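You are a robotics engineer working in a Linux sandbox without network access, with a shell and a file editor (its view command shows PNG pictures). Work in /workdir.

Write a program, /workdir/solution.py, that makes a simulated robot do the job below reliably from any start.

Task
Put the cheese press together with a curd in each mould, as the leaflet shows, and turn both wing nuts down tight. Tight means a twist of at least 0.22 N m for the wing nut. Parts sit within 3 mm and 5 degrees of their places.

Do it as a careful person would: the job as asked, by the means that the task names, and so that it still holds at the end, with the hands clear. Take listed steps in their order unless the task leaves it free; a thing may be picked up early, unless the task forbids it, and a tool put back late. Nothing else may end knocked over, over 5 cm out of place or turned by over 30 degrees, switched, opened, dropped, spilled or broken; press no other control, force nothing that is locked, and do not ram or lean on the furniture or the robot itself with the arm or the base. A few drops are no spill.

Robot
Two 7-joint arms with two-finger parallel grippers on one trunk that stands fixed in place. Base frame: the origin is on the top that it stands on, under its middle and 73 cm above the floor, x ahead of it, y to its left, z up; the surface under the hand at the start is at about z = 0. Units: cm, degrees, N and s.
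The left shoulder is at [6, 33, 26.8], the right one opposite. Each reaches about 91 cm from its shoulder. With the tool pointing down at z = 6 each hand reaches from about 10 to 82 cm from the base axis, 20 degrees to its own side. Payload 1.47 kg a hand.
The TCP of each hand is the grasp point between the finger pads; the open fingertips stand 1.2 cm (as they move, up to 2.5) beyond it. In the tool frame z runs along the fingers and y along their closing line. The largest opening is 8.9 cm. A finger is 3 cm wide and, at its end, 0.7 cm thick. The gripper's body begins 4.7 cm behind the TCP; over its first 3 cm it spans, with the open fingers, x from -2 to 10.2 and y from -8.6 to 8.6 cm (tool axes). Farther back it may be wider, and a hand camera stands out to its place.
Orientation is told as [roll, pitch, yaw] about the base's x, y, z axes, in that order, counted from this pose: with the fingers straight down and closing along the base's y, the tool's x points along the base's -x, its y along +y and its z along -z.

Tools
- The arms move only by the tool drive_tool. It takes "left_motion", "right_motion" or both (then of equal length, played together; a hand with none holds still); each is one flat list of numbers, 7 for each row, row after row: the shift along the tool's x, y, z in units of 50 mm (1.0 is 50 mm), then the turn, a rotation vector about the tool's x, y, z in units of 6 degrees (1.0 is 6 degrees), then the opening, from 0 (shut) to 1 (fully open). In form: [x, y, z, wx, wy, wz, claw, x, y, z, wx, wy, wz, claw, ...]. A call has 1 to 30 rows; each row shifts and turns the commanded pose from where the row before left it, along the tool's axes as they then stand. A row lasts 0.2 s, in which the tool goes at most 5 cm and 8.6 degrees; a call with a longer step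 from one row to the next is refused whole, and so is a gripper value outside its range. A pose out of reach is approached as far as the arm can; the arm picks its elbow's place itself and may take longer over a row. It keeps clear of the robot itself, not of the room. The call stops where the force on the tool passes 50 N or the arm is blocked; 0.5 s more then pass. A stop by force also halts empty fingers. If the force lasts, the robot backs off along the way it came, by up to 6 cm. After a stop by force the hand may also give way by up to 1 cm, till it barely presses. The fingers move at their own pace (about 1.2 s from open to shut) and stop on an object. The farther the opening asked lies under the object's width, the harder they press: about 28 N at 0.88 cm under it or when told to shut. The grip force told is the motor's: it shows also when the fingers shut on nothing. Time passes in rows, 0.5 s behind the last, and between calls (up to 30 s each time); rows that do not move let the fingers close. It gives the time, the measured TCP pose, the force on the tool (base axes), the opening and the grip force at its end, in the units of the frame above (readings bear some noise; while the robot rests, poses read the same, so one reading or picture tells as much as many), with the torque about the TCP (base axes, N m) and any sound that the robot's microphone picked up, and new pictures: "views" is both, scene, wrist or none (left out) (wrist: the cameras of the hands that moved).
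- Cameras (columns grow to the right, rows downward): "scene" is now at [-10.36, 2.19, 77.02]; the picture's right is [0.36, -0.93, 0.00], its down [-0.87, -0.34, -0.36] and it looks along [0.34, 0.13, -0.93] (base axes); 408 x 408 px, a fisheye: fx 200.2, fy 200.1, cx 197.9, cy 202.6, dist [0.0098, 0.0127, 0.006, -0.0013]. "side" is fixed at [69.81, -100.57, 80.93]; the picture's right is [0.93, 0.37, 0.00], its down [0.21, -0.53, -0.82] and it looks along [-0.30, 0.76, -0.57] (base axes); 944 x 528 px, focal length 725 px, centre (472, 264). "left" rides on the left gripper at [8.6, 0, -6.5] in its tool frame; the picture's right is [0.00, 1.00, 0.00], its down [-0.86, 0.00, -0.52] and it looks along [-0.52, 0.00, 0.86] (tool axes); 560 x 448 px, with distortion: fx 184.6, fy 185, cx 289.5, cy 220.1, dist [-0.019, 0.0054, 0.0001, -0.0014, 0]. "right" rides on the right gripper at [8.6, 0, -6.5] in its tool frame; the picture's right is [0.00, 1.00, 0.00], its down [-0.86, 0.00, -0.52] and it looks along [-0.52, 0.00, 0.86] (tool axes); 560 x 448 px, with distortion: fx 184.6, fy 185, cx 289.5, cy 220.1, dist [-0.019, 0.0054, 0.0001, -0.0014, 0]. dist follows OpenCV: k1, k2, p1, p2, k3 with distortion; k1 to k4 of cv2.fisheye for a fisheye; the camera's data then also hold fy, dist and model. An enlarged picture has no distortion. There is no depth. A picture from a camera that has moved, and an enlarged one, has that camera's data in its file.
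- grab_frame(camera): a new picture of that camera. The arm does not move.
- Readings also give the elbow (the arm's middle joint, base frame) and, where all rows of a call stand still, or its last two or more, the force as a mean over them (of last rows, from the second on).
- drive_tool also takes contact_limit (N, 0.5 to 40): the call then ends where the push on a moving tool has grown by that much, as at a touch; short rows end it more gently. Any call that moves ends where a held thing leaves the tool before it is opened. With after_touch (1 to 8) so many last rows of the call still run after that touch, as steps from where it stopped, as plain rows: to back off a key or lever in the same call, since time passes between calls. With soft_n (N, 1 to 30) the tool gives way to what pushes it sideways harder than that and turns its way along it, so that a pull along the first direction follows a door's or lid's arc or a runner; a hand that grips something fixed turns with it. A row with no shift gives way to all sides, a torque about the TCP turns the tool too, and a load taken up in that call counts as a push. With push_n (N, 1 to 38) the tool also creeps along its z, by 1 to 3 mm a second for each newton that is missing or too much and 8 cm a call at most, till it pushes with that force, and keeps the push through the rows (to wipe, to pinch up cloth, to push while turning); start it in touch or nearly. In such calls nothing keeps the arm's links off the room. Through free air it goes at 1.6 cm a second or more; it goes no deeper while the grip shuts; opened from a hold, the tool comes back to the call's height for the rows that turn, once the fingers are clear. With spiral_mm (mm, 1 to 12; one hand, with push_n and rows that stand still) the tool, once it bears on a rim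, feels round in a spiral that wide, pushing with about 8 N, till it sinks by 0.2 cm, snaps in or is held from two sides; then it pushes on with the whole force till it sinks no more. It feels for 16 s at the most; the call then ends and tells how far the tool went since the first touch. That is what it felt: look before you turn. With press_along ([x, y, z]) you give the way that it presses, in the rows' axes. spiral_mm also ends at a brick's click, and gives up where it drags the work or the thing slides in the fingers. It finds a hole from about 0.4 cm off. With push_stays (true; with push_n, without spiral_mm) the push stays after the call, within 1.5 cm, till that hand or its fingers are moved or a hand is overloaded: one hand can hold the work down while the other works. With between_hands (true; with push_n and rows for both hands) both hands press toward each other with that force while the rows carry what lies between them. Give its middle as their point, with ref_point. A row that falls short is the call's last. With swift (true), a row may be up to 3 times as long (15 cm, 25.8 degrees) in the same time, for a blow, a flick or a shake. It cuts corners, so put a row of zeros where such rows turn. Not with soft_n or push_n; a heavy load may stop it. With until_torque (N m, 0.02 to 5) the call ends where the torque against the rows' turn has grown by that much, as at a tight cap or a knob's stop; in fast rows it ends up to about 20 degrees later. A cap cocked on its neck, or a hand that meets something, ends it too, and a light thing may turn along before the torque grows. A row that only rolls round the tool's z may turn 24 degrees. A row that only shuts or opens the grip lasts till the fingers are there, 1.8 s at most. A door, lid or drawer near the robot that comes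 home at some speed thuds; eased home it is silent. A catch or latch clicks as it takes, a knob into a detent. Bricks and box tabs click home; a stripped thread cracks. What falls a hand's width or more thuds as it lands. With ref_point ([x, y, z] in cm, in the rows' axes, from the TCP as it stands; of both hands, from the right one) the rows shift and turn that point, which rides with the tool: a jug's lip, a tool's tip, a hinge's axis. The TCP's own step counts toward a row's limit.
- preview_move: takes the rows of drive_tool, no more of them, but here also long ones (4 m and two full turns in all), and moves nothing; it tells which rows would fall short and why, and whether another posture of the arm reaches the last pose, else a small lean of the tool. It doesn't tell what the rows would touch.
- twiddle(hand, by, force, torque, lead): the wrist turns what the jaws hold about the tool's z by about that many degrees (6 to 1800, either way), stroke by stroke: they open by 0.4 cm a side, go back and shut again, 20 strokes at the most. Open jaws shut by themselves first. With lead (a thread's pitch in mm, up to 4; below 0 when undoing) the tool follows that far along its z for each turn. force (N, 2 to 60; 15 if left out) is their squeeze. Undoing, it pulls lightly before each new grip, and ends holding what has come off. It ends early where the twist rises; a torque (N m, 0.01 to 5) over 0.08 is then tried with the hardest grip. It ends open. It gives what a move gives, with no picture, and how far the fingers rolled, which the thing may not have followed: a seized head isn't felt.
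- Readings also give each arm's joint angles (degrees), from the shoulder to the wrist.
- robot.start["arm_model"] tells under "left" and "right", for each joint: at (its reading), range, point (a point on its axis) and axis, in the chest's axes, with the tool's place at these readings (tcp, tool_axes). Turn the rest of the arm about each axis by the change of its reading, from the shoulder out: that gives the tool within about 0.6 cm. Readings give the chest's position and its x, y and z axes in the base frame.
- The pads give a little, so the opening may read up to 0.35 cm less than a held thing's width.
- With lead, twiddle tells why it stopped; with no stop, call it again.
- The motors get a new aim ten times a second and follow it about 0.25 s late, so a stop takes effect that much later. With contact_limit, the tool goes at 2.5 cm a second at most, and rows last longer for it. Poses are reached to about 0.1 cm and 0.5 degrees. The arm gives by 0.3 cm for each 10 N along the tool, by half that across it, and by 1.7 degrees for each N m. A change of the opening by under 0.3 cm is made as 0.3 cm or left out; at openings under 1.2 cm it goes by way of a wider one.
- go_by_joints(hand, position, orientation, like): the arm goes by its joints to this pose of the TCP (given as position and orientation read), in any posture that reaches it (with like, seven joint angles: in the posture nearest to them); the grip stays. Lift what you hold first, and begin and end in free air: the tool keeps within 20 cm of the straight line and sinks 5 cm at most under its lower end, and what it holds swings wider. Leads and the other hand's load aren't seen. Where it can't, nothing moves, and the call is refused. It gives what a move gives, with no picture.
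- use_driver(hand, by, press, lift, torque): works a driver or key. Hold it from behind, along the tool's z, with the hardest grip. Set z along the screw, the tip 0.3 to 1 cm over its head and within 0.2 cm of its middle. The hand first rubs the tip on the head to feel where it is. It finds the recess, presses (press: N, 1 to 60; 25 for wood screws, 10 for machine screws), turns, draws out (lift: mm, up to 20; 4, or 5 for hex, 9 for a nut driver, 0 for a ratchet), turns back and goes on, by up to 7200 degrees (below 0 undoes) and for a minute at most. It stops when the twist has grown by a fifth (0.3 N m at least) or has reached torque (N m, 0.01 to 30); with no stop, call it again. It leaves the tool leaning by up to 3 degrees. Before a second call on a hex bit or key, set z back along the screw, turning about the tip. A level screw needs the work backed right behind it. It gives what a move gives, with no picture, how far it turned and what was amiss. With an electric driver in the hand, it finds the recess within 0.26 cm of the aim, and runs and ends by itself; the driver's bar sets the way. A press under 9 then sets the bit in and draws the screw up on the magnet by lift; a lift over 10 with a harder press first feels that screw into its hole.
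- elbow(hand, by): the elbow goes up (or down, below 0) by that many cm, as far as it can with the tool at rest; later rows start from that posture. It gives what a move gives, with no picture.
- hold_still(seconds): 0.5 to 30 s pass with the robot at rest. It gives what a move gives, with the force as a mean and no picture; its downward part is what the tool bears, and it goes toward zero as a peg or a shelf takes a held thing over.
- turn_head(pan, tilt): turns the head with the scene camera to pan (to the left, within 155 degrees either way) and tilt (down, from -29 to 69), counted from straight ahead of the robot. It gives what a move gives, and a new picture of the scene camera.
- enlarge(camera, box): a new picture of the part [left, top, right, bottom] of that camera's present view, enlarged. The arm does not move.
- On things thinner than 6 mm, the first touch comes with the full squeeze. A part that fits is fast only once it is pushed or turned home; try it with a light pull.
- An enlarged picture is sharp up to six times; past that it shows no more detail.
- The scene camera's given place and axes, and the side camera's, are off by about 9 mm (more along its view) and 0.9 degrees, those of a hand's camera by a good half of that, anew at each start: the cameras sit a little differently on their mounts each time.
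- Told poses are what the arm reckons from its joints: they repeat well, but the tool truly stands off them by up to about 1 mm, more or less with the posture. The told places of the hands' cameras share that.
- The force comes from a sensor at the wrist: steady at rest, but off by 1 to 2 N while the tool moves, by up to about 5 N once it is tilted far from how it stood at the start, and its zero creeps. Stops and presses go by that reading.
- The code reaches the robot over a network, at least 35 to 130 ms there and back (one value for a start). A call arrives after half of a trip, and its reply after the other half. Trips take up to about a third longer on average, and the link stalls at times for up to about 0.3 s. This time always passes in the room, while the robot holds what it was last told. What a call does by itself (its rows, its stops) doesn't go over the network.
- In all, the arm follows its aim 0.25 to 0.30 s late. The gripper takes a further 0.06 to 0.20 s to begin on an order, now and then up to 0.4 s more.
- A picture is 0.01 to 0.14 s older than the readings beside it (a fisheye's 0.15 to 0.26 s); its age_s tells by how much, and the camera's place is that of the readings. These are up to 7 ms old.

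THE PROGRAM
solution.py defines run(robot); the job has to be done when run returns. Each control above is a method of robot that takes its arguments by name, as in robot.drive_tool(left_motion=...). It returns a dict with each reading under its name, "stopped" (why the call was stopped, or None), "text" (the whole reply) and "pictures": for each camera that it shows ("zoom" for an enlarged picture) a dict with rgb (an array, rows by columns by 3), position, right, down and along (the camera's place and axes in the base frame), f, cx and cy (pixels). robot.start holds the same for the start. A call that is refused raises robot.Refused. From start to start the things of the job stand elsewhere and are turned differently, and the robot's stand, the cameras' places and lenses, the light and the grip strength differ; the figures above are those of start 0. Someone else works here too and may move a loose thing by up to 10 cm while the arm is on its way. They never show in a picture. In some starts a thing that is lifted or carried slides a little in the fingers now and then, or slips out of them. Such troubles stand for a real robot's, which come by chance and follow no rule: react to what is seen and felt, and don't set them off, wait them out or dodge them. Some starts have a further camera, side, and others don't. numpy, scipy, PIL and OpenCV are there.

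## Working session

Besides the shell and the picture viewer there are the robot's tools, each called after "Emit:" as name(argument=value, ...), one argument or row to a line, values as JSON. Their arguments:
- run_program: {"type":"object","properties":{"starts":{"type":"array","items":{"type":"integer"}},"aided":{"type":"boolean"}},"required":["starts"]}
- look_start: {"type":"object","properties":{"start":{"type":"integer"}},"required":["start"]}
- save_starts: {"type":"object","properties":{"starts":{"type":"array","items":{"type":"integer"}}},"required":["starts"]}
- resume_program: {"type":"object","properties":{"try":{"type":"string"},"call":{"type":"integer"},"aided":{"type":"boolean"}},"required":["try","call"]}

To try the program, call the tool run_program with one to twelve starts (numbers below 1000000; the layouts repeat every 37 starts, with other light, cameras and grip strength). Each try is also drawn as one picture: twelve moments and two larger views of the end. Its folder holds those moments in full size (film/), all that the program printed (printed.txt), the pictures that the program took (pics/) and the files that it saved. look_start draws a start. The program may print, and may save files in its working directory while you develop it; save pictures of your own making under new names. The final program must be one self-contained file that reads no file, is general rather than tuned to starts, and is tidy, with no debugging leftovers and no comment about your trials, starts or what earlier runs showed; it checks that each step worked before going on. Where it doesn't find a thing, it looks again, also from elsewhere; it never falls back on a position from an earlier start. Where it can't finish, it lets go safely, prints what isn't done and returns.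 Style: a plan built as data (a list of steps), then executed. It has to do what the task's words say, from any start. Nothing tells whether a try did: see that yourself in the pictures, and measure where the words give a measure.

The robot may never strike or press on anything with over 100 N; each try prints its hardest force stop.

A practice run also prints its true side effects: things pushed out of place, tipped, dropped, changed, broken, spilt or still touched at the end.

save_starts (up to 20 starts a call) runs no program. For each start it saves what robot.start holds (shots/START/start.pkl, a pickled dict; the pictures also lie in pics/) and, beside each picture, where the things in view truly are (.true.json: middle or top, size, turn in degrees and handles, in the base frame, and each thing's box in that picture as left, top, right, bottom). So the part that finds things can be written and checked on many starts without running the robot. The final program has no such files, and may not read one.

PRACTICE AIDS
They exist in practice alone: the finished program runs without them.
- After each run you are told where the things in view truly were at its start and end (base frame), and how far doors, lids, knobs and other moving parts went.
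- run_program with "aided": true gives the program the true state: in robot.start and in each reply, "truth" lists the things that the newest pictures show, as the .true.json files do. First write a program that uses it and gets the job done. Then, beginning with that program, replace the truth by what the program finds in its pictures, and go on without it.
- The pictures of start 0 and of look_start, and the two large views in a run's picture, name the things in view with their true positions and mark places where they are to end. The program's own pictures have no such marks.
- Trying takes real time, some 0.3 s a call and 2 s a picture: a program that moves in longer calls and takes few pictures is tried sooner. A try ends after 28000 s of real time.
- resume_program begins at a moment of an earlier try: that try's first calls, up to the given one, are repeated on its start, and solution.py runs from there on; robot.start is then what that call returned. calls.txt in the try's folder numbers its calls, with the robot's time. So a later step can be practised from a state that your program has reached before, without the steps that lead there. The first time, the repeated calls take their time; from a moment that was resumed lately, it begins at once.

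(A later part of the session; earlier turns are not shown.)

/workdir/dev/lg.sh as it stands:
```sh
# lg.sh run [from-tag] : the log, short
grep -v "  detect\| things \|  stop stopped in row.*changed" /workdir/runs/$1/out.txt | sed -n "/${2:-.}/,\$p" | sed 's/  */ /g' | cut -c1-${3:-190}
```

Emit:
run_program(
  starts=[62,63,64,66,108,43,52,58,61,65,69,70],
)

```text
start 62: the program ran to its end; ended at 1463 s after 1103 calls; force stops 0; side effects: none; picture: runs/050_start62/film.png
truly, at the start (base frame, cm): blue whey pan middle [26.0, 39.5, 2.0], turned -90.0 degrees; mould holder middle [38.8, 39.5, 2.7], turned -90.0 degrees; cheese mould middle [24.5, -13.0, 4.3], turned -90.0 degrees; curd round middle [33.2, -13.0, 3.1], turned -90.0 degrees; wooden plunger middle [41.5, -13.0, 4.6], turned -90.0 degrees; cheese mould middle [21.0, -22.2, 4.3], turned 151.0 degrees; curd round middle [33.2, -21.5, 3.1], turned -90.0 degrees; wooden plunger middle [41.5, -21.5, 4.6], turned -90.0 degrees; cheese mould middle [20.6, -31.4, 4.3], turned -32.0 degrees; curd round middle [51.4, -35.4, 2.7], turned -117.0 degrees; wooden plunger middle [39.5, -32.9, 4.6], turned 40.0 degrees; pale guide bar middle [23.5, 9.0, 1.7], turned -90.0 degrees; dark press bar middle [47.5, 9.0, 1.9], turned -90.0 degrees; red spacer middle [48.0, 36.0, 5.0], turned -90.0 degrees; thick washer middle [48.0, 48.0, 2.1], turned -90.0 degrees; red spacer middle [46.0, 30.3, 5.0], turned -40.0 degrees
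truly, at the end (base frame, cm): blue whey pan middle [35.6, 9.1, 4.1], turned -90.0 degrees; mould holder middle [35.6, 9.0, 5.2], turned -89.0 degrees; cheese mould middle [35.5, 9.1, 6.7], turned -97.0 degrees; curd round middle [35.4, 9.3, 5.9], turned -97.0 degrees; wooden plunger middle [35.7, 15.6, 11.6], turned -97.0 degrees; cheese mould middle [35.6, 2.4, 6.7], turned 147.0 degrees; curd round middle [35.9, 2.4, 5.9], turned -93.0 degrees; wooden plunger middle [35.6, 9.0, 11.6], turned -85.0 degrees; cheese mould middle [35.6, 15.6, 6.7], turned -112.0 degrees; curd round middle [35.8, 15.5, 5.9], turned -143.0 degrees; wooden plunger middle [35.6, 2.3, 11.6], turned 34.0 degrees; pale guide bar middle [35.6, 9.0, 12.3], turned -90.0 degrees; dark press bar middle [35.6, 9.0, 16.1], turned -90.0 degrees; red spacer middle [35.4, -5.2, 7.6], turned -116.0 degrees; thick washer middle [35.5, -5.2, 17.2], turned -84.0 degrees; red spacer middle [35.6, 23.2, 7.6], turned -34.0 degrees
The wing nuts took 0.77 and 1.05 N m.
The press is put together and both wing nuts are tight.

start 63: the program ran to its end; ended at 1752 s after 1341 calls; force stops 0; side effects: none; picture: runs/050_start63/film.png
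truly, at the start (base frame, cm): blue whey pan middle [26.0, 34.5, 2.0], turned -90.0 degrees; mould holder middle [38.8, 34.5, 2.7], turned -90.0 degrees; cheese mould middle [15.2, -5.4, 3.3], turned -55.0 degrees; curd round middle [33.2, -18.0, 3.1], turned -90.0 degrees; wooden plunger middle [41.5, -18.0, 4.6], turned -90.0 degrees; cheese mould middle [18.1, -24.7, 3.9], turned 70.0 degrees; curd round middle [33.2, -26.5, 3.1], turned -90.0 degrees; wooden plunger middle [41.1, -28.7, 4.6], turned 90.0 degrees; cheese mould middle [22.5, -36.2, 4.3], turned 89.0 degrees; curd round middle [33.2, -35.0, 3.1], turned -90.0 degrees; wooden plunger middle [41.7, -37.8, 4.6], turned -163.0 degrees; pale guide bar middle [23.5, 4.0, 1.7], turned -90.0 degrees; dark press bar middle [47.5, 4.0, 1.9], turned -90.0 degrees; red spacer middle [46.4, 31.0, 5.0], turned -36.0 degrees; thick washer middle [48.0, 43.0, 2.1], turned -90.0 degrees; red spacer middle [51.4, 26.3, 5.0], turned 90.0 degrees
truly, at the end (base frame, cm): blue whey pan middle [35.6, 4.1, 4.1], turned -90.0 degrees; mould holder middle [35.6, 3.9, 5.2], turned -90.0 degrees; cheese mould middle [35.5, 4.0, 6.7], turned -54.0 degrees; curd round middle [35.6, -3.0, 5.9], turned -88.0 degrees; wooden plunger middle [35.5, 10.7, 11.6], turned -97.0 degrees; cheese mould middle [35.5, 10.7, 6.7], turned -5.0 degrees; curd round middle [35.3, 10.9, 5.9], turned -92.0 degrees; wooden plunger middle [35.6, 3.9, 11.6], turned 86.0 degrees; cheese mould middle [35.6, -2.8, 6.7], turned 164.0 degrees; curd round middle [35.6, 4.0, 5.9], turned -87.0 degrees; wooden plunger middle [35.5, -2.8, 11.6], turned -156.0 degrees; pale guide bar middle [35.6, 3.9, 12.3], turned -90.0 degrees; dark press bar middle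 [35.6, 4.1, 16.1], turned -90.0 degrees; red spacer middle [35.5, 18.2, 7.6], turned -34.0 degrees; thick washer middle [35.5, -10.2, 17.2], turned -96.0 degrees; red spacer middle [35.5, -10.2, 7.6], turned 92.0 degrees
At the mould holder: the left hand did not get there: stopped in row 5 (left hand): the held thing left the tool; the commanded pose is now the measured one
At curd 3: the right hand did not get there: stopped in row 2 (right hand): the held thing left the tool; the commanded pose is now the measured one
At the guide bar: the left hand did not get there: stopped in row 1 (left hand): the held thing left the tool; the commanded pose is now the measured one
At the guide bar: the left hand did not get there: stopped in row 3 (left hand): the held thing left the tool; the commanded pose is now the measured one
The wing nuts took 0.77 and 1.35 N m.
The press is put together and both wing nuts are tight.

start 64: the program ran to its end; ended at 1579 s after 1182 calls; force stops 0; side effects: none; picture: runs/050_start64/film.png
truly, at the start (base frame, cm): blue whey pan middle [26.0, 4.5, 2.0], turned -90.0 degrees; mould holder middle [38.8, 4.5, 2.7], turned -90.0 degrees; cheese mould middle [15.0, -43.6, 3.3], turned 118.0 degrees; curd round middle [33.2, -48.0, 3.1], turned -90.0 degrees; wooden plunger middle [41.5, -48.0, 4.6], turned -90.0 degrees; cheese mould middle [13.8, -58.5, 3.3], turned -124.0 degrees; curd round middle [31.4, -55.7, 3.1], turned -49.0 degrees; wooden plunger middle [41.5, -56.5, 4.6], turned -90.0 degrees; cheese mould middle [24.5, -65.0, 4.3], turned -90.0 degrees; curd round middle [33.2, -65.0, 3.1], turned -90.0 degrees; wooden plunger middle [50.7, -70.6, 4.2], turned 149.0 degrees; pale guide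 bar middle [24.0, -27.3, 1.7], turned -93.0 degrees; dark press bar middle [47.5, -26.0, 1.9], turned -90.0 degrees; red spacer middle [50.0, -0.3, 5.0], turned -67.0 degrees; thick washer middle [48.0, 13.0, 2.1], turned -90.0 degrees; red spacer middle [49.5, -6.8, 5.0], turned 171.0 degrees
truly, at the end (base frame, cm): blue whey pan middle [35.6, -25.9, 4.1], turned -90.0 degrees; mould holder middle [35.5, -26.0, 5.2], turned -90.0 degrees; cheese mould middle [35.5, -19.3, 6.7], turned 89.0 degrees; curd round middle [35.5, -19.5, 5.9], turned -79.0 degrees; wooden plunger middle [35.5, -26.0, 11.6], turned -97.0 degrees; cheese mould middle [35.6, -32.6, 6.7], turned -121.0 degrees; curd round middle [35.8, -26.0, 5.9], turned -55.0 degrees; wooden plunger middle [35.6, -32.6, 11.6], turned -85.0 degrees; cheese mould middle [35.6, -25.9, 6.7], turned -96.0 degrees; curd round middle [35.7, -32.4, 5.9], turned -90.0 degrees; wooden plunger middle [35.5, -19.2, 11.6], turned 175.0 degrees; pale guide bar middle [35.6, -26.0, 12.3], turned -90.0 degrees; dark press bar middle [35.6, -26.0, 16.1], turned -90.0 degrees; red spacer middle [35.4, -40.1, 7.6], turned -69.0 degrees; thick washer middle [35.5, -11.7, 17.3], turned -86.0 degrees; red spacer middle [35.5, -11.8, 7.6], turned 173.0 degrees
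At the guide bar: the right hand did not get there: stopped in row 1 (right hand): the held thing left the tool; the commanded pose is now the measured one
The wing nuts took 1.40 and 1.35 N m.
The press is put together and both wing nuts are tight.

start 66: the program ran to its end; ended at 1788 s after 1297 calls; force stops 0; side effects: none; picture: runs/050_start66/film.png
truly, at the start (base frame, cm): blue whey pan middle [26.0, 34.5, 2.0], turned -90.0 degrees; mould holder middle [38.8, 34.5, 2.7], turned -90.0 degrees; cheese mould middle [24.5, -18.0, 4.3], turned -90.0 degrees; curd round middle [25.6, -29.6, 3.1], turned 20.0 degrees; wooden plunger middle [41.5, -18.0, 4.6], turned -90.0 degrees; cheese mould middle [16.5, -23.5, 3.3], turned -173.0 degrees; curd round middle [34.0, -26.0, 3.1], turned 120.0 degrees; wooden plunger middle [41.5, -26.5, 4.6], turned -90.0 degrees; cheese mould middle [31.1, -38.5, 4.3], turned 81.0 degrees; curd round middle [53.3, -37.5, 2.7], turned 3.0 degrees; wooden plunger middle [41.3, -38.5, 4.6], turned -153.0 degrees; pale guide bar middle [14.2, 5.6, 1.3], turned -69.0 degrees; dark press bar middle [47.5, 4.0, 1.9], turned -90.0 degrees; red spacer middle [50.0, 30.5, 5.0], turned 122.0 degrees; thick washer middle [48.0, 43.0, 2.1], turned -90.0 degrees; red spacer middle [45.6, 22.7, 5.0], turned -178.0 degrees
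truly, at the end (base frame, cm): blue whey pan middle [35.5, 4.0, 4.1], turned -90.0 degrees; mould holder middle [35.5, 4.1, 5.2], turned -90.0 degrees; cheese mould middle [35.4, -2.7, 6.7], turned -88.0 degrees; curd round middle [35.5, -2.6, 5.9], turned 30.0 degrees; wooden plunger middle [35.5, 4.0, 11.6], turned -91.0 degrees; cheese mould middle [35.6, 10.6, 6.7], turned 90.0 degrees; curd round middle [35.6, 4.1, 5.9], turned 129.0 degrees; wooden plunger middle [35.5, 10.7, 11.6], turned -86.0 degrees; cheese mould middle [35.5, 4.0, 6.7], turned 87.0 degrees; curd round middle [35.8, 10.5, 5.9], turned 3.0 degrees; wooden plunger middle [35.5, -2.6, 11.6], turned -150.0 degrees; pale guide bar middle [35.4, 4.1, 12.3], turned -90.0 degrees; dark press bar middle [35.5, 4.1, 16.1], turned -90.0 degrees; red spacer middle [35.4, -10.1, 7.6], turned 134.0 degrees; thick washer middle [35.5, -10.2, 17.2], turned -97.0 degrees; red spacer middle [35.4, 18.1, 7.6], turned -165.0 degrees
At curd 3: the right hand did not get there: stopped in row 1 (right hand): the held thing left the tool; the commanded pose is now the measured one
At wing nut 2: the wing nut is not as it should be between the fingers
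The wing nuts took 1.08 and 1.29 N m.
The press is put together and both wing nuts are tight.

start 108: the program ran to its end; ended at 1568 s after 1176 calls; force stops 0; side effects: none; picture: runs/050_start108/film.png
truly, at the start (base frame, cm): blue whey pan middle [26.0, 34.5, 2.0], turned -90.0 degrees; mould holder middle [38.8, 34.5, 2.7], turned -90.0 degrees; cheese mould middle [15.6, -9.0, 3.3], turned -17.0 degrees; curd round middle [34.2, -17.0, 3.1], turned 7.0 degrees; wooden plunger middle [42.7, -17.9, 4.6], turned 74.0 degrees; cheese mould middle [24.5, -26.5, 4.3], turned -90.0 degrees; curd round middle [33.2, -26.5, 3.1], turned -90.0 degrees; wooden plunger middle [41.5, -26.5, 4.6], turned -90.0 degrees; cheese mould middle [20.5, -37.5, 4.3], turned 109.0 degrees; curd round middle [33.2, -35.0, 3.1], turned -90.0 degrees; wooden plunger middle [40.3, -34.4, 4.6], turned 38.0 degrees; pale guide bar middle [23.5, 4.0, 1.7], turned -90.0 degrees; dark press bar middle [47.5, 4.0, 1.9], turned -90.0 degrees; red spacer middle [48.0, 31.0, 5.0], turned -90.0 degrees; thick washer middle [48.0, 43.0, 2.1], turned -90.0 degrees; red spacer middle [48.0, 25.5, 5.0], turned -90.0 degrees
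truly, at the end (base frame, cm): blue whey pan middle [35.6, 3.9, 4.1], turned -91.0 degrees; mould holder middle [35.6, 4.1, 5.2], turned -91.0 degrees; cheese mould middle [35.6, -2.6, 6.7], turned -20.0 degrees; curd round middle [35.8, 10.7, 5.9], turned 14.0 degrees; wooden plunger middle [35.6, 4.0, 11.6], turned 77.0 degrees; cheese mould middle [35.6, 4.0, 6.7], turned -92.0 degrees; curd round middle [35.5, 4.2, 5.9], turned -85.0 degrees; wooden plunger middle [35.7, 10.7, 11.6], turned -84.0 degrees; cheese mould middle [35.6, 10.7, 6.7], turned 63.0 degrees; curd round middle [35.6, -2.4, 5.9], turned -86.0 degrees; wooden plunger middle [35.6, -2.6, 11.6], turned 34.0 degrees; pale guide bar middle [35.7, 3.9, 12.3], turned -90.0 degrees; dark press bar middle [35.7, 4.0, 16.1], turned -90.0 degrees; red spacer middle [35.6, 18.2, 7.6], turned -91.0 degrees; thick washer middle [35.5, -10.2, 17.2], turned -95.0 degrees; red spacer middle [35.6, -10.2, 7.6], turned -106.0 degrees
The wing nuts took 1.28 and 1.27 N m.
The press is put together and both wing nuts are tight.

start 43: the program ran to its end; ended at 1761 s after 1265 calls; force stops 0; side effects: none; picture: runs/050_start43/film.png
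truly, at the start (base frame, cm): blue whey pan middle [26.0, 34.5, 2.0], turned -90.0 degrees; mould holder middle [38.8, 34.5, 2.7], turned -90.0 degrees; cheese mould middle [15.7, -19.3, 3.3], turned 53.0 degrees; curd round middle [33.2, -18.0, 3.1], turned -90.0 degrees; wooden plunger middle [41.5, -18.0, 4.6], turned -90.0 degrees; cheese mould middle [26.1, -23.5, 4.3], turned 97.0 degrees; curd round middle [33.2, -26.5, 3.1], turned -90.0 degrees; wooden plunger middle [41.5, -26.5, 4.6], turned -90.0 degrees; cheese mould middle [22.1, -35.1, 4.3], turned 103.0 degrees; curd round middle [31.7, -33.2, 3.1], turned 80.0 degrees; wooden plunger middle [39.9, -33.2, 4.6], turned -1.0 degrees; pale guide bar middle [19.5, 2.8, 1.5], turned -90.0 degrees; dark press bar middle [47.4, 6.7, 1.9], turned -88.0 degrees; red spacer middle [50.4, 30.2, 5.0], turned 139.0 degrees; thick washer middle [48.0, 43.0, 2.1], turned -90.0 degrees; red spacer middle [48.0, 25.5, 5.0], turned -90.0 degrees
truly, at the end (base frame, cm): blue whey pan middle [35.8, 3.9, 4.1], turned -90.0 degrees; mould holder middle [35.6, 4.1, 5.2], turned -90.0 degrees; cheese mould middle [35.7, 10.8, 6.7], turned -45.0 degrees; curd round middle [35.7, 11.0, 5.9], turned -89.0 degrees; wooden plunger middle [35.7, -2.7, 11.6], turned -84.0 degrees; cheese mould middle [35.7, 4.0, 6.7], turned 97.0 degrees; curd round middle [35.8, 4.0, 5.9], turned -92.0 degrees; wooden plunger middle [35.8, 10.7, 11.6], turned -84.0 degrees; cheese mould middle [35.6, -2.6, 6.7], turned 169.0 degrees; curd round middle [35.6, -2.4, 5.9], turned 76.0 degrees; wooden plunger middle [35.6, 4.0, 11.6], turned -2.0 degrees; pale guide bar middle [35.7, 4.0, 12.3], turned -90.0 degrees; dark press bar middle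 [35.7, 4.0, 16.1], turned -90.0 degrees; red spacer middle [35.6, -10.1, 7.6], turned 138.0 degrees; thick washer middle [35.5, -10.2, 17.2], turned -99.0 degrees; red spacer middle [35.7, 18.2, 7.6], turned -97.0 degrees
At mould 1: the fingers missed the mould
The wing nuts took 0.99 and 1.29 N m.
The press is put together and both wing nuts are tight.

start 52: the program ran to its end; ended at 1693 s after 1266 calls; force stops 0; side effects: none; picture: runs/050_start52/film.png
truly, at the start (base frame, cm): blue whey pan middle [21.0, 39.5, 2.0], turned -90.0 degrees; mould holder middle [33.8, 39.5, 2.7], turned -90.0 degrees; cheese mould middle [16.6, -13.0, 4.3], turned 154.0 degrees; curd round middle [28.2, -13.0, 3.1], turned -90.0 degrees; wooden plunger middle [36.5, -13.0, 4.6], turned -90.0 degrees; cheese mould middle [9.7, -22.6, 3.3], turned 146.0 degrees; curd round middle [29.1, -23.1, 3.1], turned 139.0 degrees; wooden plunger middle [36.5, -21.5, 4.6], turned -90.0 degrees; cheese mould middle [20.6, -27.5, 4.3], turned -21.0 degrees; curd round middle [46.2, -19.6, 3.1], turned 45.0 degrees; wooden plunger middle [36.5, -30.0, 4.6], turned -90.0 degrees; pale guide bar middle [12.6, 9.3, 1.4], turned -75.0 degrees; dark press bar middle [42.5, 9.0, 1.9], turned -90.0 degrees; red spacer middle [41.4, 37.0, 5.0], turned -90.0 degrees; thick washer middle [43.0, 48.0, 2.1], turned -90.0 degrees; red spacer middle [44.0, 29.0, 5.0], turned 17.0 degrees
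truly, at the end (base frame, cm): blue whey pan middle [30.5, 8.9, 4.1], turned -90.0 degrees; mould holder middle [30.5, 9.0, 5.2], turned -90.0 degrees; cheese mould middle [30.7, 9.0, 6.7], turned 161.0 degrees; curd round middle [30.8, 8.8, 5.9], turned -94.0 degrees; wooden plunger middle [30.5, 2.3, 11.6], turned -84.0 degrees; cheese mould middle [30.5, 15.6, 6.7], turned 41.0 degrees; curd round middle [30.6, 2.4, 5.9], turned 137.0 degrees; wooden plunger middle [30.6, 9.0, 11.6], turned -96.0 degrees; cheese mould middle [30.6, 2.3, 6.7], turned 26.0 degrees; curd round middle [30.6, 15.7, 6.0], turned 35.0 degrees; wooden plunger middle [30.5, 15.7, 11.6], turned -84.0 degrees; pale guide bar middle [30.5, 9.0, 12.3], turned -90.0 degrees; dark press bar middle [30.5, 9.1, 16.1], turned -90.0 degrees; red spacer middle [30.5, 23.2, 7.6], turned -79.0 degrees; thick washer middle [30.6, 23.2, 17.3], turned -96.0 degrees; red spacer middle [30.4, -5.2, 7.6], turned 27.0 degrees
At curd 1: the curd is not as it should be between the fingers
At plunger 1: the plunger is no longer where it was
The wing nuts took 0.75 and 1.16 N m.
The press is put together and both wing nuts are tight.

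start 58: the program ran to its end; ended at 1167 s after 934 calls; force stops 0; side effects: none; picture: runs/050_start58/film.png
truly, at the start (base frame, cm): blue whey pan middle [24.7, 42.5, 2.0], turned -100.0 degrees; mould holder middle [38.8, 39.5, 2.7], turned -90.0 degrees; cheese mould middle [23.6, -5.5, 4.3], turned -13.0 degrees; curd round middle [33.2, -13.0, 3.1], turned -90.0 degrees; wooden plunger middle [42.3, -14.2, 4.6], turned -51.0 degrees; cheese mould middle [21.2, -21.9, 4.3], turned -12.0 degrees; curd round middle [30.7, -22.8, 3.1], turned 68.0 degrees; wooden plunger middle [43.1, -24.5, 4.6], turned -135.0 degrees; cheese mould middle [20.9, -35.9, 3.9], turned -72.0 degrees; curd round middle [51.5, -33.6, 3.1], turned -32.0 degrees; wooden plunger middle [42.7, -33.3, 4.6], turned -34.0 degrees; pale guide bar middle [14.2, 6.2, 0.7], turned 99.0 degrees; dark press bar middle [47.5, 9.0, 1.9], turned -90.0 degrees; red spacer middle [50.5, 34.9, 5.0], turned -156.0 degrees; thick washer middle [48.0, 48.0, 2.1], turned -90.0 degrees; red spacer middle [48.9, 29.3, 5.0], turned 28.0 degrees
truly, at the end (base frame, cm): blue whey pan middle [35.5, 8.9, 4.1], turned -90.0 degrees; mould holder middle [35.5, 8.9, 5.2], turned -90.0 degrees; cheese mould middle [35.6, 8.9, 6.7], turned -9.0 degrees; curd round middle [35.7, 8.7, 6.0], turned -84.0 degrees; wooden plunger middle [35.5, 2.5, 11.7], turned -56.0 degrees; cheese mould middle [35.5, 2.4, 6.7], turned -15.0 degrees; curd round middle [35.3, 2.6, 6.0], turned 74.0 degrees; wooden plunger middle [35.5, 9.0, 11.7], turned -136.0 degrees; cheese mould middle [35.6, 15.7, 6.7], turned -58.0 degrees; curd round middle [35.6, 15.7, 6.0], turned -29.0 degrees; wooden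 plunger middle [35.5, 15.8, 11.7], turned -40.0 degrees; pale guide bar middle [35.5, 9.0, 12.3], turned 90.0 degrees; dark press bar middle [35.5, 9.1, 16.2], turned -90.0 degrees; red spacer middle [35.4, -5.2, 7.6], turned -157.0 degrees; thick washer middle [35.4, -5.2, 17.3], turned -86.0 degrees; red spacer middle [35.4, 23.2, 7.6], turned 35.0 degrees
At the mould holder: the left hand did not get there: stopped in row 3 (left hand): the held thing left the tool; the commanded pose is now the measured one
At curd 1: the right hand did not get there: stopped in row 1 (right hand): the held thing left the tool; the commanded pose is now the measured one
At wing nut 1: the fingers missed the wing nut
At wing nut 2: the right hand did not get there: stopped in row 3 (right hand): the held thing left the tool; the commanded pose is now the measured one
At wing nut 2: the wing nut has shifted
At wing nut 2: the wing nut has shifted
At running down wing nut 2: the right hand did not get there: it fell short
At running down wing nut 2: the right hand has no free way
At running down wing nut 2: the right hand has no free way
At running down wing nut 2: the right hand has no free way
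At running down wing nut 2: the right hand has no free way
At running down wing nut 2: the right hand has no free way
At running down wing nut 2: the right hand has no free way
Not done: running down wing nut 2, running down wing nut 1, tightening the wing nuts.

start 61: the program ran to its end; ended at 1672 s after 1275 calls; force stops 0; side effects: none; picture: runs/050_start61/film.png
truly, at the start (base frame, cm): blue whey pan middle [26.0, 39.5, 2.0], turned -90.0 degrees; mould holder middle [38.8, 39.5, 2.7], turned -90.0 degrees; cheese mould middle [23.5, -9.8, 4.3], turned -14.0 degrees; curd round middle [33.2, -13.0, 3.1], turned -90.0 degrees; wooden plunger middle [41.5, -13.0, 4.6], turned -90.0 degrees; cheese mould middle [18.7, -23.7, 4.0], turned 74.0 degrees; curd round middle [33.2, -21.5, 3.1], turned -90.0 degrees; wooden plunger middle [41.1, -19.7, 4.6], turned -91.0 degrees; cheese mould middle [20.8, -32.8, 4.3], turned 137.0 degrees; curd round middle [33.6, -28.7, 3.1], turned -93.0 degrees; wooden plunger middle [42.2, -32.0, 4.6], turned -139.0 degrees; pale guide bar middle [15.0, 10.6, 0.7], turned -96.0 degrees; dark press bar middle [48.6, 4.6, 1.9], turned -88.0 degrees; red spacer middle [45.8, 37.6, 5.0], turned -8.0 degrees; thick washer middle [48.0, 48.0, 2.1], turned -90.0 degrees; red spacer middle [44.9, 24.1, 5.0], turned -31.0 degrees
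truly, at the end (base frame, cm): blue whey pan middle [35.7, 8.9, 4.1], turned -90.0 degrees; mould holder middle [35.6, 8.8, 5.2], turned -90.0 degrees; cheese mould middle [35.6, 8.9, 6.7], turned -17.0 degrees; curd round middle [35.9, 15.4, 5.9], turned -90.0 degrees; wooden plunger middle [35.7, 15.7, 11.6], turned -93.0 degrees; cheese mould middle [35.7, 15.5, 6.7], turned -3.0 degrees; curd round middle [35.6, 8.9, 5.9], turned -90.0 degrees; wooden plunger middle [35.6, 9.0, 11.6], turned -92.0 degrees; cheese mould middle [35.6, 2.2, 6.7], turned -149.0 degrees; curd round middle [35.6, 2.1, 5.9], turned -105.0 degrees; wooden plunger middle [35.6, 2.3, 11.6], turned -139.0 degrees; pale guide bar middle [35.7, 8.9, 12.3], turned -90.0 degrees; dark press bar middle [35.7, 9.1, 16.1], turned -90.0 degrees; red spacer middle [35.6, 23.1, 7.6], turned -10.0 degrees; thick washer middle [35.6, -5.2, 17.2], turned -84.0 degrees; red spacer middle [35.6, -5.2, 7.6], turned -24.0 degrees
At curd 2: the fingers missed the curd
The wing nuts took 0.77 and 1.27 N m.
The press is put together and both wing nuts are tight.

start 65: the program ran to its end; ended at 1668 s after 1225 calls; force stops 0; side effects: none; picture: runs/050_start65/film.png
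truly, at the start (base frame, cm): blue whey pan middle [26.0, 34.5, 2.0], turned -90.0 degrees; mould holder middle [38.8, 34.5, 2.7], turned -90.0 degrees; cheese mould middle [14.3, -17.7, 3.3], turned 118.0 degrees; curd round middle [33.9, -19.9, 3.1], turned 11.0 degrees; wooden plunger middle [41.5, -18.0, 4.6], turned -90.0 degrees; cheese mould middle [24.5, -26.5, 4.3], turned -90.0 degrees; curd round middle [33.2, -26.5, 3.1], turned -90.0 degrees; wooden plunger middle [44.0, -26.5, 4.6], turned -173.0 degrees; cheese mould middle [23.6, -34.0, 4.3], turned 81.0 degrees; curd round middle [38.4, -38.8, 3.1], turned 116.0 degrees; wooden plunger middle [48.0, -40.8, 4.2], turned 79.0 degrees; pale guide bar middle [23.5, 4.0, 1.7], turned -90.0 degrees; dark press bar middle [47.5, 4.0, 1.9], turned -90.0 degrees; red spacer middle [48.0, 31.0, 5.0], turned -90.0 degrees; thick washer middle [48.0, 43.0, 2.1], turned -90.0 degrees; red spacer middle [50.0, 27.3, 5.0], turned -90.0 degrees
truly, at the end (base frame, cm): blue whey pan middle [35.5, 4.0, 4.1], turned -90.0 degrees; mould holder middle [35.4, 4.0, 5.2], turned -90.0 degrees; cheese mould middle [35.5, 10.8, 6.7], turned 114.0 degrees; curd round middle [35.5, 3.8, 5.9], turned 15.0 degrees; wooden plunger middle [35.6, 4.1, 11.6], turned -96.0 degrees; cheese mould middle [35.5, 3.9, 6.7], turned -95.0 degrees; curd round middle [35.3, -2.6, 5.9], turned -81.0 degrees; wooden plunger middle [35.6, -2.6, 11.6], turned -179.0 degrees; cheese mould middle [35.5, -2.7, 6.7], turned 85.0 degrees; curd round middle [35.5, 11.0, 5.9], turned 118.0 degrees; wooden plunger middle [35.6, 10.7, 11.6], turned 78.0 degrees; pale guide bar middle [35.5, 4.1, 12.3], turned -90.0 degrees; dark press bar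 middle [35.6, 4.0, 16.1], turned -90.0 degrees; red spacer middle [35.6, 18.3, 7.6], turned -76.0 degrees; thick washer middle [35.5, -10.1, 17.2], turned -85.0 degrees; red spacer middle [35.4, -10.1, 7.6], turned -114.0 degrees
At wing nut 1: the wing nut has shifted
The wing nuts took 0.77 and 1.26 N m.
The press is put together and both wing nuts are tight.

start 69: the program ran to its end; ended at 1669 s after 1260 calls; force stops 0; side effects: none; picture: runs/050_start69/film.png
truly, at the start (base frame, cm): blue whey pan middle [26.0, 34.5, 2.0], turned -90.0 degrees; mould holder middle [38.8, 34.5, 2.7], turned -90.0 degrees; cheese mould middle [15.6, -21.5, 3.3], turned 12.0 degrees; curd round middle [32.6, -19.6, 3.1], turned 153.0 degrees; wooden plunger middle [41.5, -18.0, 4.6], turned -90.0 degrees; cheese mould middle [24.5, -26.5, 4.3], turned -90.0 degrees; curd round middle [33.2, -26.5, 3.1], turned -90.0 degrees; wooden plunger middle [40.5, -29.3, 4.6], turned -41.0 degrees; cheese mould middle [21.8, -37.4, 4.3], turned -83.0 degrees; curd round middle [48.5, -30.7, 3.1], turned -158.0 degrees; wooden plunger middle [36.4, -38.7, 4.6], turned -102.0 degrees; pale guide bar middle [23.5, 4.0, 1.7], turned -90.0 degrees; dark press bar middle [47.5, 4.0, 1.9], turned -90.0 degrees; red spacer middle [48.0, 31.0, 5.0], turned -90.0 degrees; thick washer middle [48.0, 43.0, 2.1], turned -90.0 degrees; red spacer middle [48.0, 25.5, 5.0], turned -90.0 degrees
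truly, at the end (base frame, cm): blue whey pan middle [35.6, 3.9, 4.1], turned -90.0 degrees; mould holder middle [35.5, 4.0, 5.2], turned -90.0 degrees; cheese mould middle [35.6, 10.7, 6.7], turned -93.0 degrees; curd round middle [35.7, -2.6, 5.9], turned 151.0 degrees; wooden plunger middle [35.6, -2.6, 11.6], turned -92.0 degrees; cheese mould middle [35.6, 4.0, 6.7], turned -90.0 degrees; curd round middle [35.6, 4.0, 5.9], turned -90.0 degrees; wooden plunger middle [35.6, 10.7, 11.6], turned -37.0 degrees; cheese mould middle [35.6, -2.6, 6.7], turned -1.0 degrees; curd round middle [35.4, 10.8, 6.0], turned -153.0 degrees; wooden plunger middle [35.6, 4.1, 11.6], turned -103.0 degrees; pale guide bar middle [35.6, 4.1, 12.3], turned -90.0 degrees; dark press bar middle [35.7, 4.0, 16.1], turned -90.0 degrees; red spacer middle [35.5, 18.2, 7.6], turned -74.0 degrees; thick washer middle [35.6, 18.2, 17.3], turned -83.0 degrees; red spacer middle [35.6, -10.2, 7.6], turned -91.0 degrees
At curd 3: the fingers missed the curd
The wing nuts took 0.85 and 1.31 N m.
The press is put together and both wing nuts are tight.

start 70: the program ran to its end; ended at 1604 s after 1222 calls; force stops 0; side effects: none; picture: runs/050_start70/film.png
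truly, at the start (base frame, cm): blue whey pan middle [26.0, 34.5, 2.0], turned -90.0 degrees; mould holder middle [38.8, 34.5, 2.7], turned -90.0 degrees; cheese mould middle [14.1, -15.9, 3.3], turned 22.0 degrees; curd round middle [31.8, -17.0, 3.1], turned 113.0 degrees; wooden plunger middle [41.5, -18.0, 4.6], turned -90.0 degrees; cheese mould middle [24.5, -26.5, 4.3], turned -90.0 degrees; curd round middle [33.2, -26.5, 3.1], turned -90.0 degrees; wooden plunger middle [41.5, -26.5, 4.6], turned -90.0 degrees; cheese mould middle [21.3, -40.8, 3.9], turned 104.0 degrees; curd round middle [33.2, -35.0, 3.1], turned -90.0 degrees; wooden plunger middle [43.8, -34.8, 4.6], turned -16.0 degrees; pale guide bar middle [23.5, 4.0, 1.7], turned -90.0 degrees; dark press bar middle [47.5, 4.0, 1.9], turned -90.0 degrees; red spacer middle [46.5, 32.4, 5.0], turned 89.0 degrees; thick washer middle [48.0, 43.0, 2.1], turned -90.0 degrees; red spacer middle [50.5, 25.8, 5.0], turned 33.0 degrees
truly, at the end (base frame, cm): blue whey pan middle [35.7, 4.0, 4.1], turned -90.0 degrees; mould holder middle [35.6, 4.1, 5.2], turned -90.0 degrees; cheese mould middle [35.7, 10.9, 6.7], turned 23.0 degrees; curd round middle [35.7, 10.9, 6.0], turned 60.0 degrees; wooden plunger middle [35.6, 10.8, 11.6], turned -84.0 degrees; cheese mould middle [35.6, 4.1, 6.7], turned -87.0 degrees; curd round middle [35.7, -2.6, 5.9], turned -83.0 degrees; wooden plunger middle [35.6, -2.6, 11.6], turned -94.0 degrees; cheese mould middle [35.7, -2.6, 6.7], turned 135.0 degrees; curd round middle [35.8, 4.1, 5.9], turned -89.0 degrees; wooden plunger middle [35.6, 4.1, 11.6], turned -13.0 degrees; pale guide bar middle [35.6, 4.2, 12.3], turned -90.0 degrees; dark press bar middle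 [35.7, 4.2, 16.1], turned -90.0 degrees; red spacer middle [35.6, -10.1, 7.6], turned 92.0 degrees; thick washer middle [35.5, 18.3, 17.3], turned -92.0 degrees; red spacer middle [35.5, 18.3, 7.6], turned 23.0 degrees
At curd 3: the right hand did not get there: stopped in row 10 (right hand): the held thing left the tool; the commanded pose is now the measured one
The wing nuts took 0.77 and 1.32 N m.
The press is put together and both wing nuts are tight.
```

```bash
cd /workdir && cp -r src src_bak13 && bash dev/lg.sh 050_start58 "===== 18" 240 | grep -v "recheck\|seat \| base " | tail -n 60
```

```text
1073.5 #842 preview right hand would fall short: row 2, 3, 4 (row 2: joint 3, 5 at its end (1 is at the shoulder); short by 2.2 cm and 5.0 degrees; another posture of the
1073.5 #843 preview right hand would fall short: row 5 (row 5: joint 6 at its end (1 is at the shoulder); short by 6.6 cm and 17.0 degrees; another posture of the arm rea
1073.5 #844 preview right hand would fall short: row 5, 6 (row 5: joint 6 at its end (1 is at the shoulder); short by 0.6 cm and 2.0 degrees; another posture of the arm r
1073.5 #845 preview right hand would fall short: row 3, 4 (row 3: joint 3, 5 at its end (1 is at the shoulder); short by 5.7 cm and 10.0 degrees; another posture of the a
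1073.5 #846 preview right hand would fall short: row 5 (row 5: joint 6 at its end (1 is at the shoulder); short by 3.4 cm and 8.0 degrees; another posture of the arm reac
1073.5 #847 preview right hand would fall short: row 6 (row 6: joint 6 at its end (1 is at the shoulder); short by 3.1 cm and 10.0 degrees; another posture of the arm rea
1073.5 #848 preview right hand would fall short: row 6, 7, 8 (row 6: joint 6 at its end (1 is at the shoulder); short by 1.4 cm and 5.0 degrees; another posture of the ar
1073.5 #849 preview right hand would fall short: row 3 (row 3: joint 3, 5 at its end (1 is at the shoulder); short by 6.6 cm and 11.0 degrees; another posture of the arm 
1073.5 #850 preview right hand would fall short: row 4 (row 4: joint 6 at its end (1 is at the shoulder); short by 0.6 cm and 1.0 degrees; another posture of the arm reac
1086.7 #859 grasp right wing nut 1.60 [38.86 17.32 4.23 14.74 3.21 31.27] [ 40.43 43.29 21.47 -0. -0. -43.3 ] [0. 0. 3.12] 6.40 0.00
1096.0 #867 refit wing nut [ 0. 0.35 0.08 21. -2.67 3.29] 0.69 0.99 77
1096.0 #867 TROUBLE the wing nut has shifted 
1096.0 #867 ===== t867
1097.8 #869 grasp right wing nut 12.97 [ 38.63 20. 4.97 -18.76 -9.01 -52.54] [ 35.22 21.44 4.38 -16.49 -28.58 -51.43] [-0.24 0. 3.88] 2.10 0.00
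1103.6 #873 refit wing nut [-0.17 -0.03 0.02 -4.01 8.52 -8.49] 0.75 0.96 73
1103.6 #873 TROUBLE the wing nut has shifted 
1103.6 #873 ===== t873
1105.4 #875 grasp right wing nut 0.59 [39.23 18.03 3.92 -2.56 9.38 28.19] [ 40.44 43.31 21.17 -0. -0. -43.33] [0. 0. 2.82] 6.40 0.00
1112.6 #883 refit wing nut [-0.07 -0.28 0.04 -7.45 4.97 4.87] 0.92 0.97 102
1119.5 #886 gripped False 4.56 23.5 [0. 0.3 0.8] [-0.06 0. -0.01]
1123.0 #890 hold [-0.09 0.01 -0.07 0.4 -0.69 -0.4 ] 0.93 0.99 96 4.56 23.1
1127.1 #894 hold [ 0.03 -0. -0.03 0.2 -0.13 -0.18] 0.91 0.99 96 4.56 23.8
1131.8 #896 lower True -0.03 [0.2 0.1 1.6] [-0.08 -0.09 -0.04]
1136.8 #901 judge wing nut [-0.02 -0.02 0. -0. 0. -0.26] 0.92 0.99 101
1136.8 #901 judge wing nut [-0.03 -0.07 0.11 0.04 0.24 -0.1 ] 0.92 0.99 101
1136.8 #901 ===== 19
1141.5 #906 refit wing nut [-0.1 -0.03 0.05 -0. 0. 0.08] 0.94 0.99 94
1143.7 #907 TROUBLE the right hand did not get there: it fell short 
1143.7 #907 ===== t907
1145.3 #909 preview right hand would fall short: row 1 (row 1: joint 6, 7 at its end (1 is at the shoulder); short by 1.1 cm and 0.0 degrees; another posture of the arm r
1145.3 #910 preview right hand would fall short: row 1, 2, 3 (row 1: joint 6, 7 at its end (1 is at the shoulder); short by 4.1 cm and 0.0 degrees; another posture of the
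1145.3 #911 preview right hand would fall short: row 1, 2, 3, 4, 5, 6, 7, 8, 9, 10, 11 (row 1: joint 6, 7 at its end (1 is at the shoulder); short by 5.1 cm and 0.0 degre
1145.3 #911 TROUBLE the right hand has no free way 
1145.3 #911 ===== t911
1147.2 #913 preview right hand would fall short: row 1 (row 1: joint 6, 7 at its end (1 is at the shoulder); short by 1.1 cm and 0.0 degrees; another posture of the arm r
1147.2 #914 preview right hand would fall short: row 1, 2, 3 (row 1: joint 6, 7 at its end (1 is at the shoulder); short by 4.1 cm and 0.0 degrees; another posture of the
1147.2 #915 preview right hand would fall short: row 1, 2, 3, 4, 5, 6, 7, 8, 9, 10, 11 (row 1: joint 6, 7 at its end (1 is at the shoulder); short by 5.1 cm and 0.0 degre
1147.2 #915 TROUBLE the right hand has no free way 
1147.2 #915 ===== t915
1149.3 #917 preview right hand would fall short: row 1 (row 1: joint 6, 7 at its end (1 is at the shoulder); short by 1.1 cm and 0.0 degrees; another posture of the arm r
1149.3 #918 preview right hand would fall short: row 1, 2, 3 (row 1: joint 6, 7 at its end (1 is at the shoulder); short by 4.1 cm and 0.0 degrees; another posture of the
1149.3 #919 preview right hand would fall short: row 1, 2, 3, 4, 5, 6, 7, 8, 9, 10, 11 (row 1: joint 6, 7 at its end (1 is at the shoulder); short by 5.1 cm and 0.0 degre
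1149.3 #919 TROUBLE the right hand has no free way 
1149.3 #919 ===== t919
1151.2 #921 preview right hand would fall short: row 1 (row 1: joint 6, 7 at its end (1 is at the shoulder); short by 1.1 cm and 0.0 degrees; another posture of the arm r
1151.2 #922 preview right hand would fall short: row 1, 2, 3 (row 1: joint 6, 7 at its end (1 is at the shoulder); short by 4.1 cm and 0.0 degrees; another posture of the
1151.2 #923 preview right hand would fall short: row 1, 2, 3, 4, 5, 6, 7, 8, 9, 10, 11 (row 1: joint 6, 7 at its end (1 is at the shoulder); short by 5.1 cm and 0.0 degre
1151.2 #923 TROUBLE the right hand has no free way 
1151.2 #923 ===== t923
1153.2 #925 preview right hand would fall short: row 1 (row 1: joint 6, 7 at its end (1 is at the shoulder); short by 1.1 cm and 0.0 degrees; another posture of the arm r
1153.2 #926 preview right hand would fall short: row 1, 2, 3 (row 1: joint 6, 7 at its end (1 is at the shoulder); short by 4.1 cm and 0.0 degrees; another posture of the
1153.2 #927 preview right hand would fall short: row 1, 2, 3, 4, 5, 6, 7, 8, 9, 10, 11 (row 1: joint 6, 7 at its end (1 is at the shoulder); short by 5.1 cm and 0.0 degre
1153.2 #927 TROUBLE the right hand has no free way 
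1153.2 #927 ===== t927
1155.1 #929 preview right hand would fall short: row 1 (row 1: joint 6, 7 at its end (1 is at the shoulder); short by 1.1 cm and 0.0 degrees; another posture of the arm r
1155.1 #930 preview right hand would fall short: row 1, 2, 3 (row 1: joint 6, 7 at its end (1 is at the shoulder); short by 4.1 cm and 0.0 degrees; another posture of the
1155.1 #931 preview right hand would fall short: row 1, 2, 3, 4, 5, 6, 7, 8, 9, 10, 11 (row 1: joint 6, 7 at its end (1 is at the shoulder); short by 5.1 cm and 0.0 degre
1155.1 #931 TROUBLE the right hand has no free way 
1155.1 #931 ===== t931
1167.3 #934 RESULT ['running down wing nut 2'] real 1552.86
```

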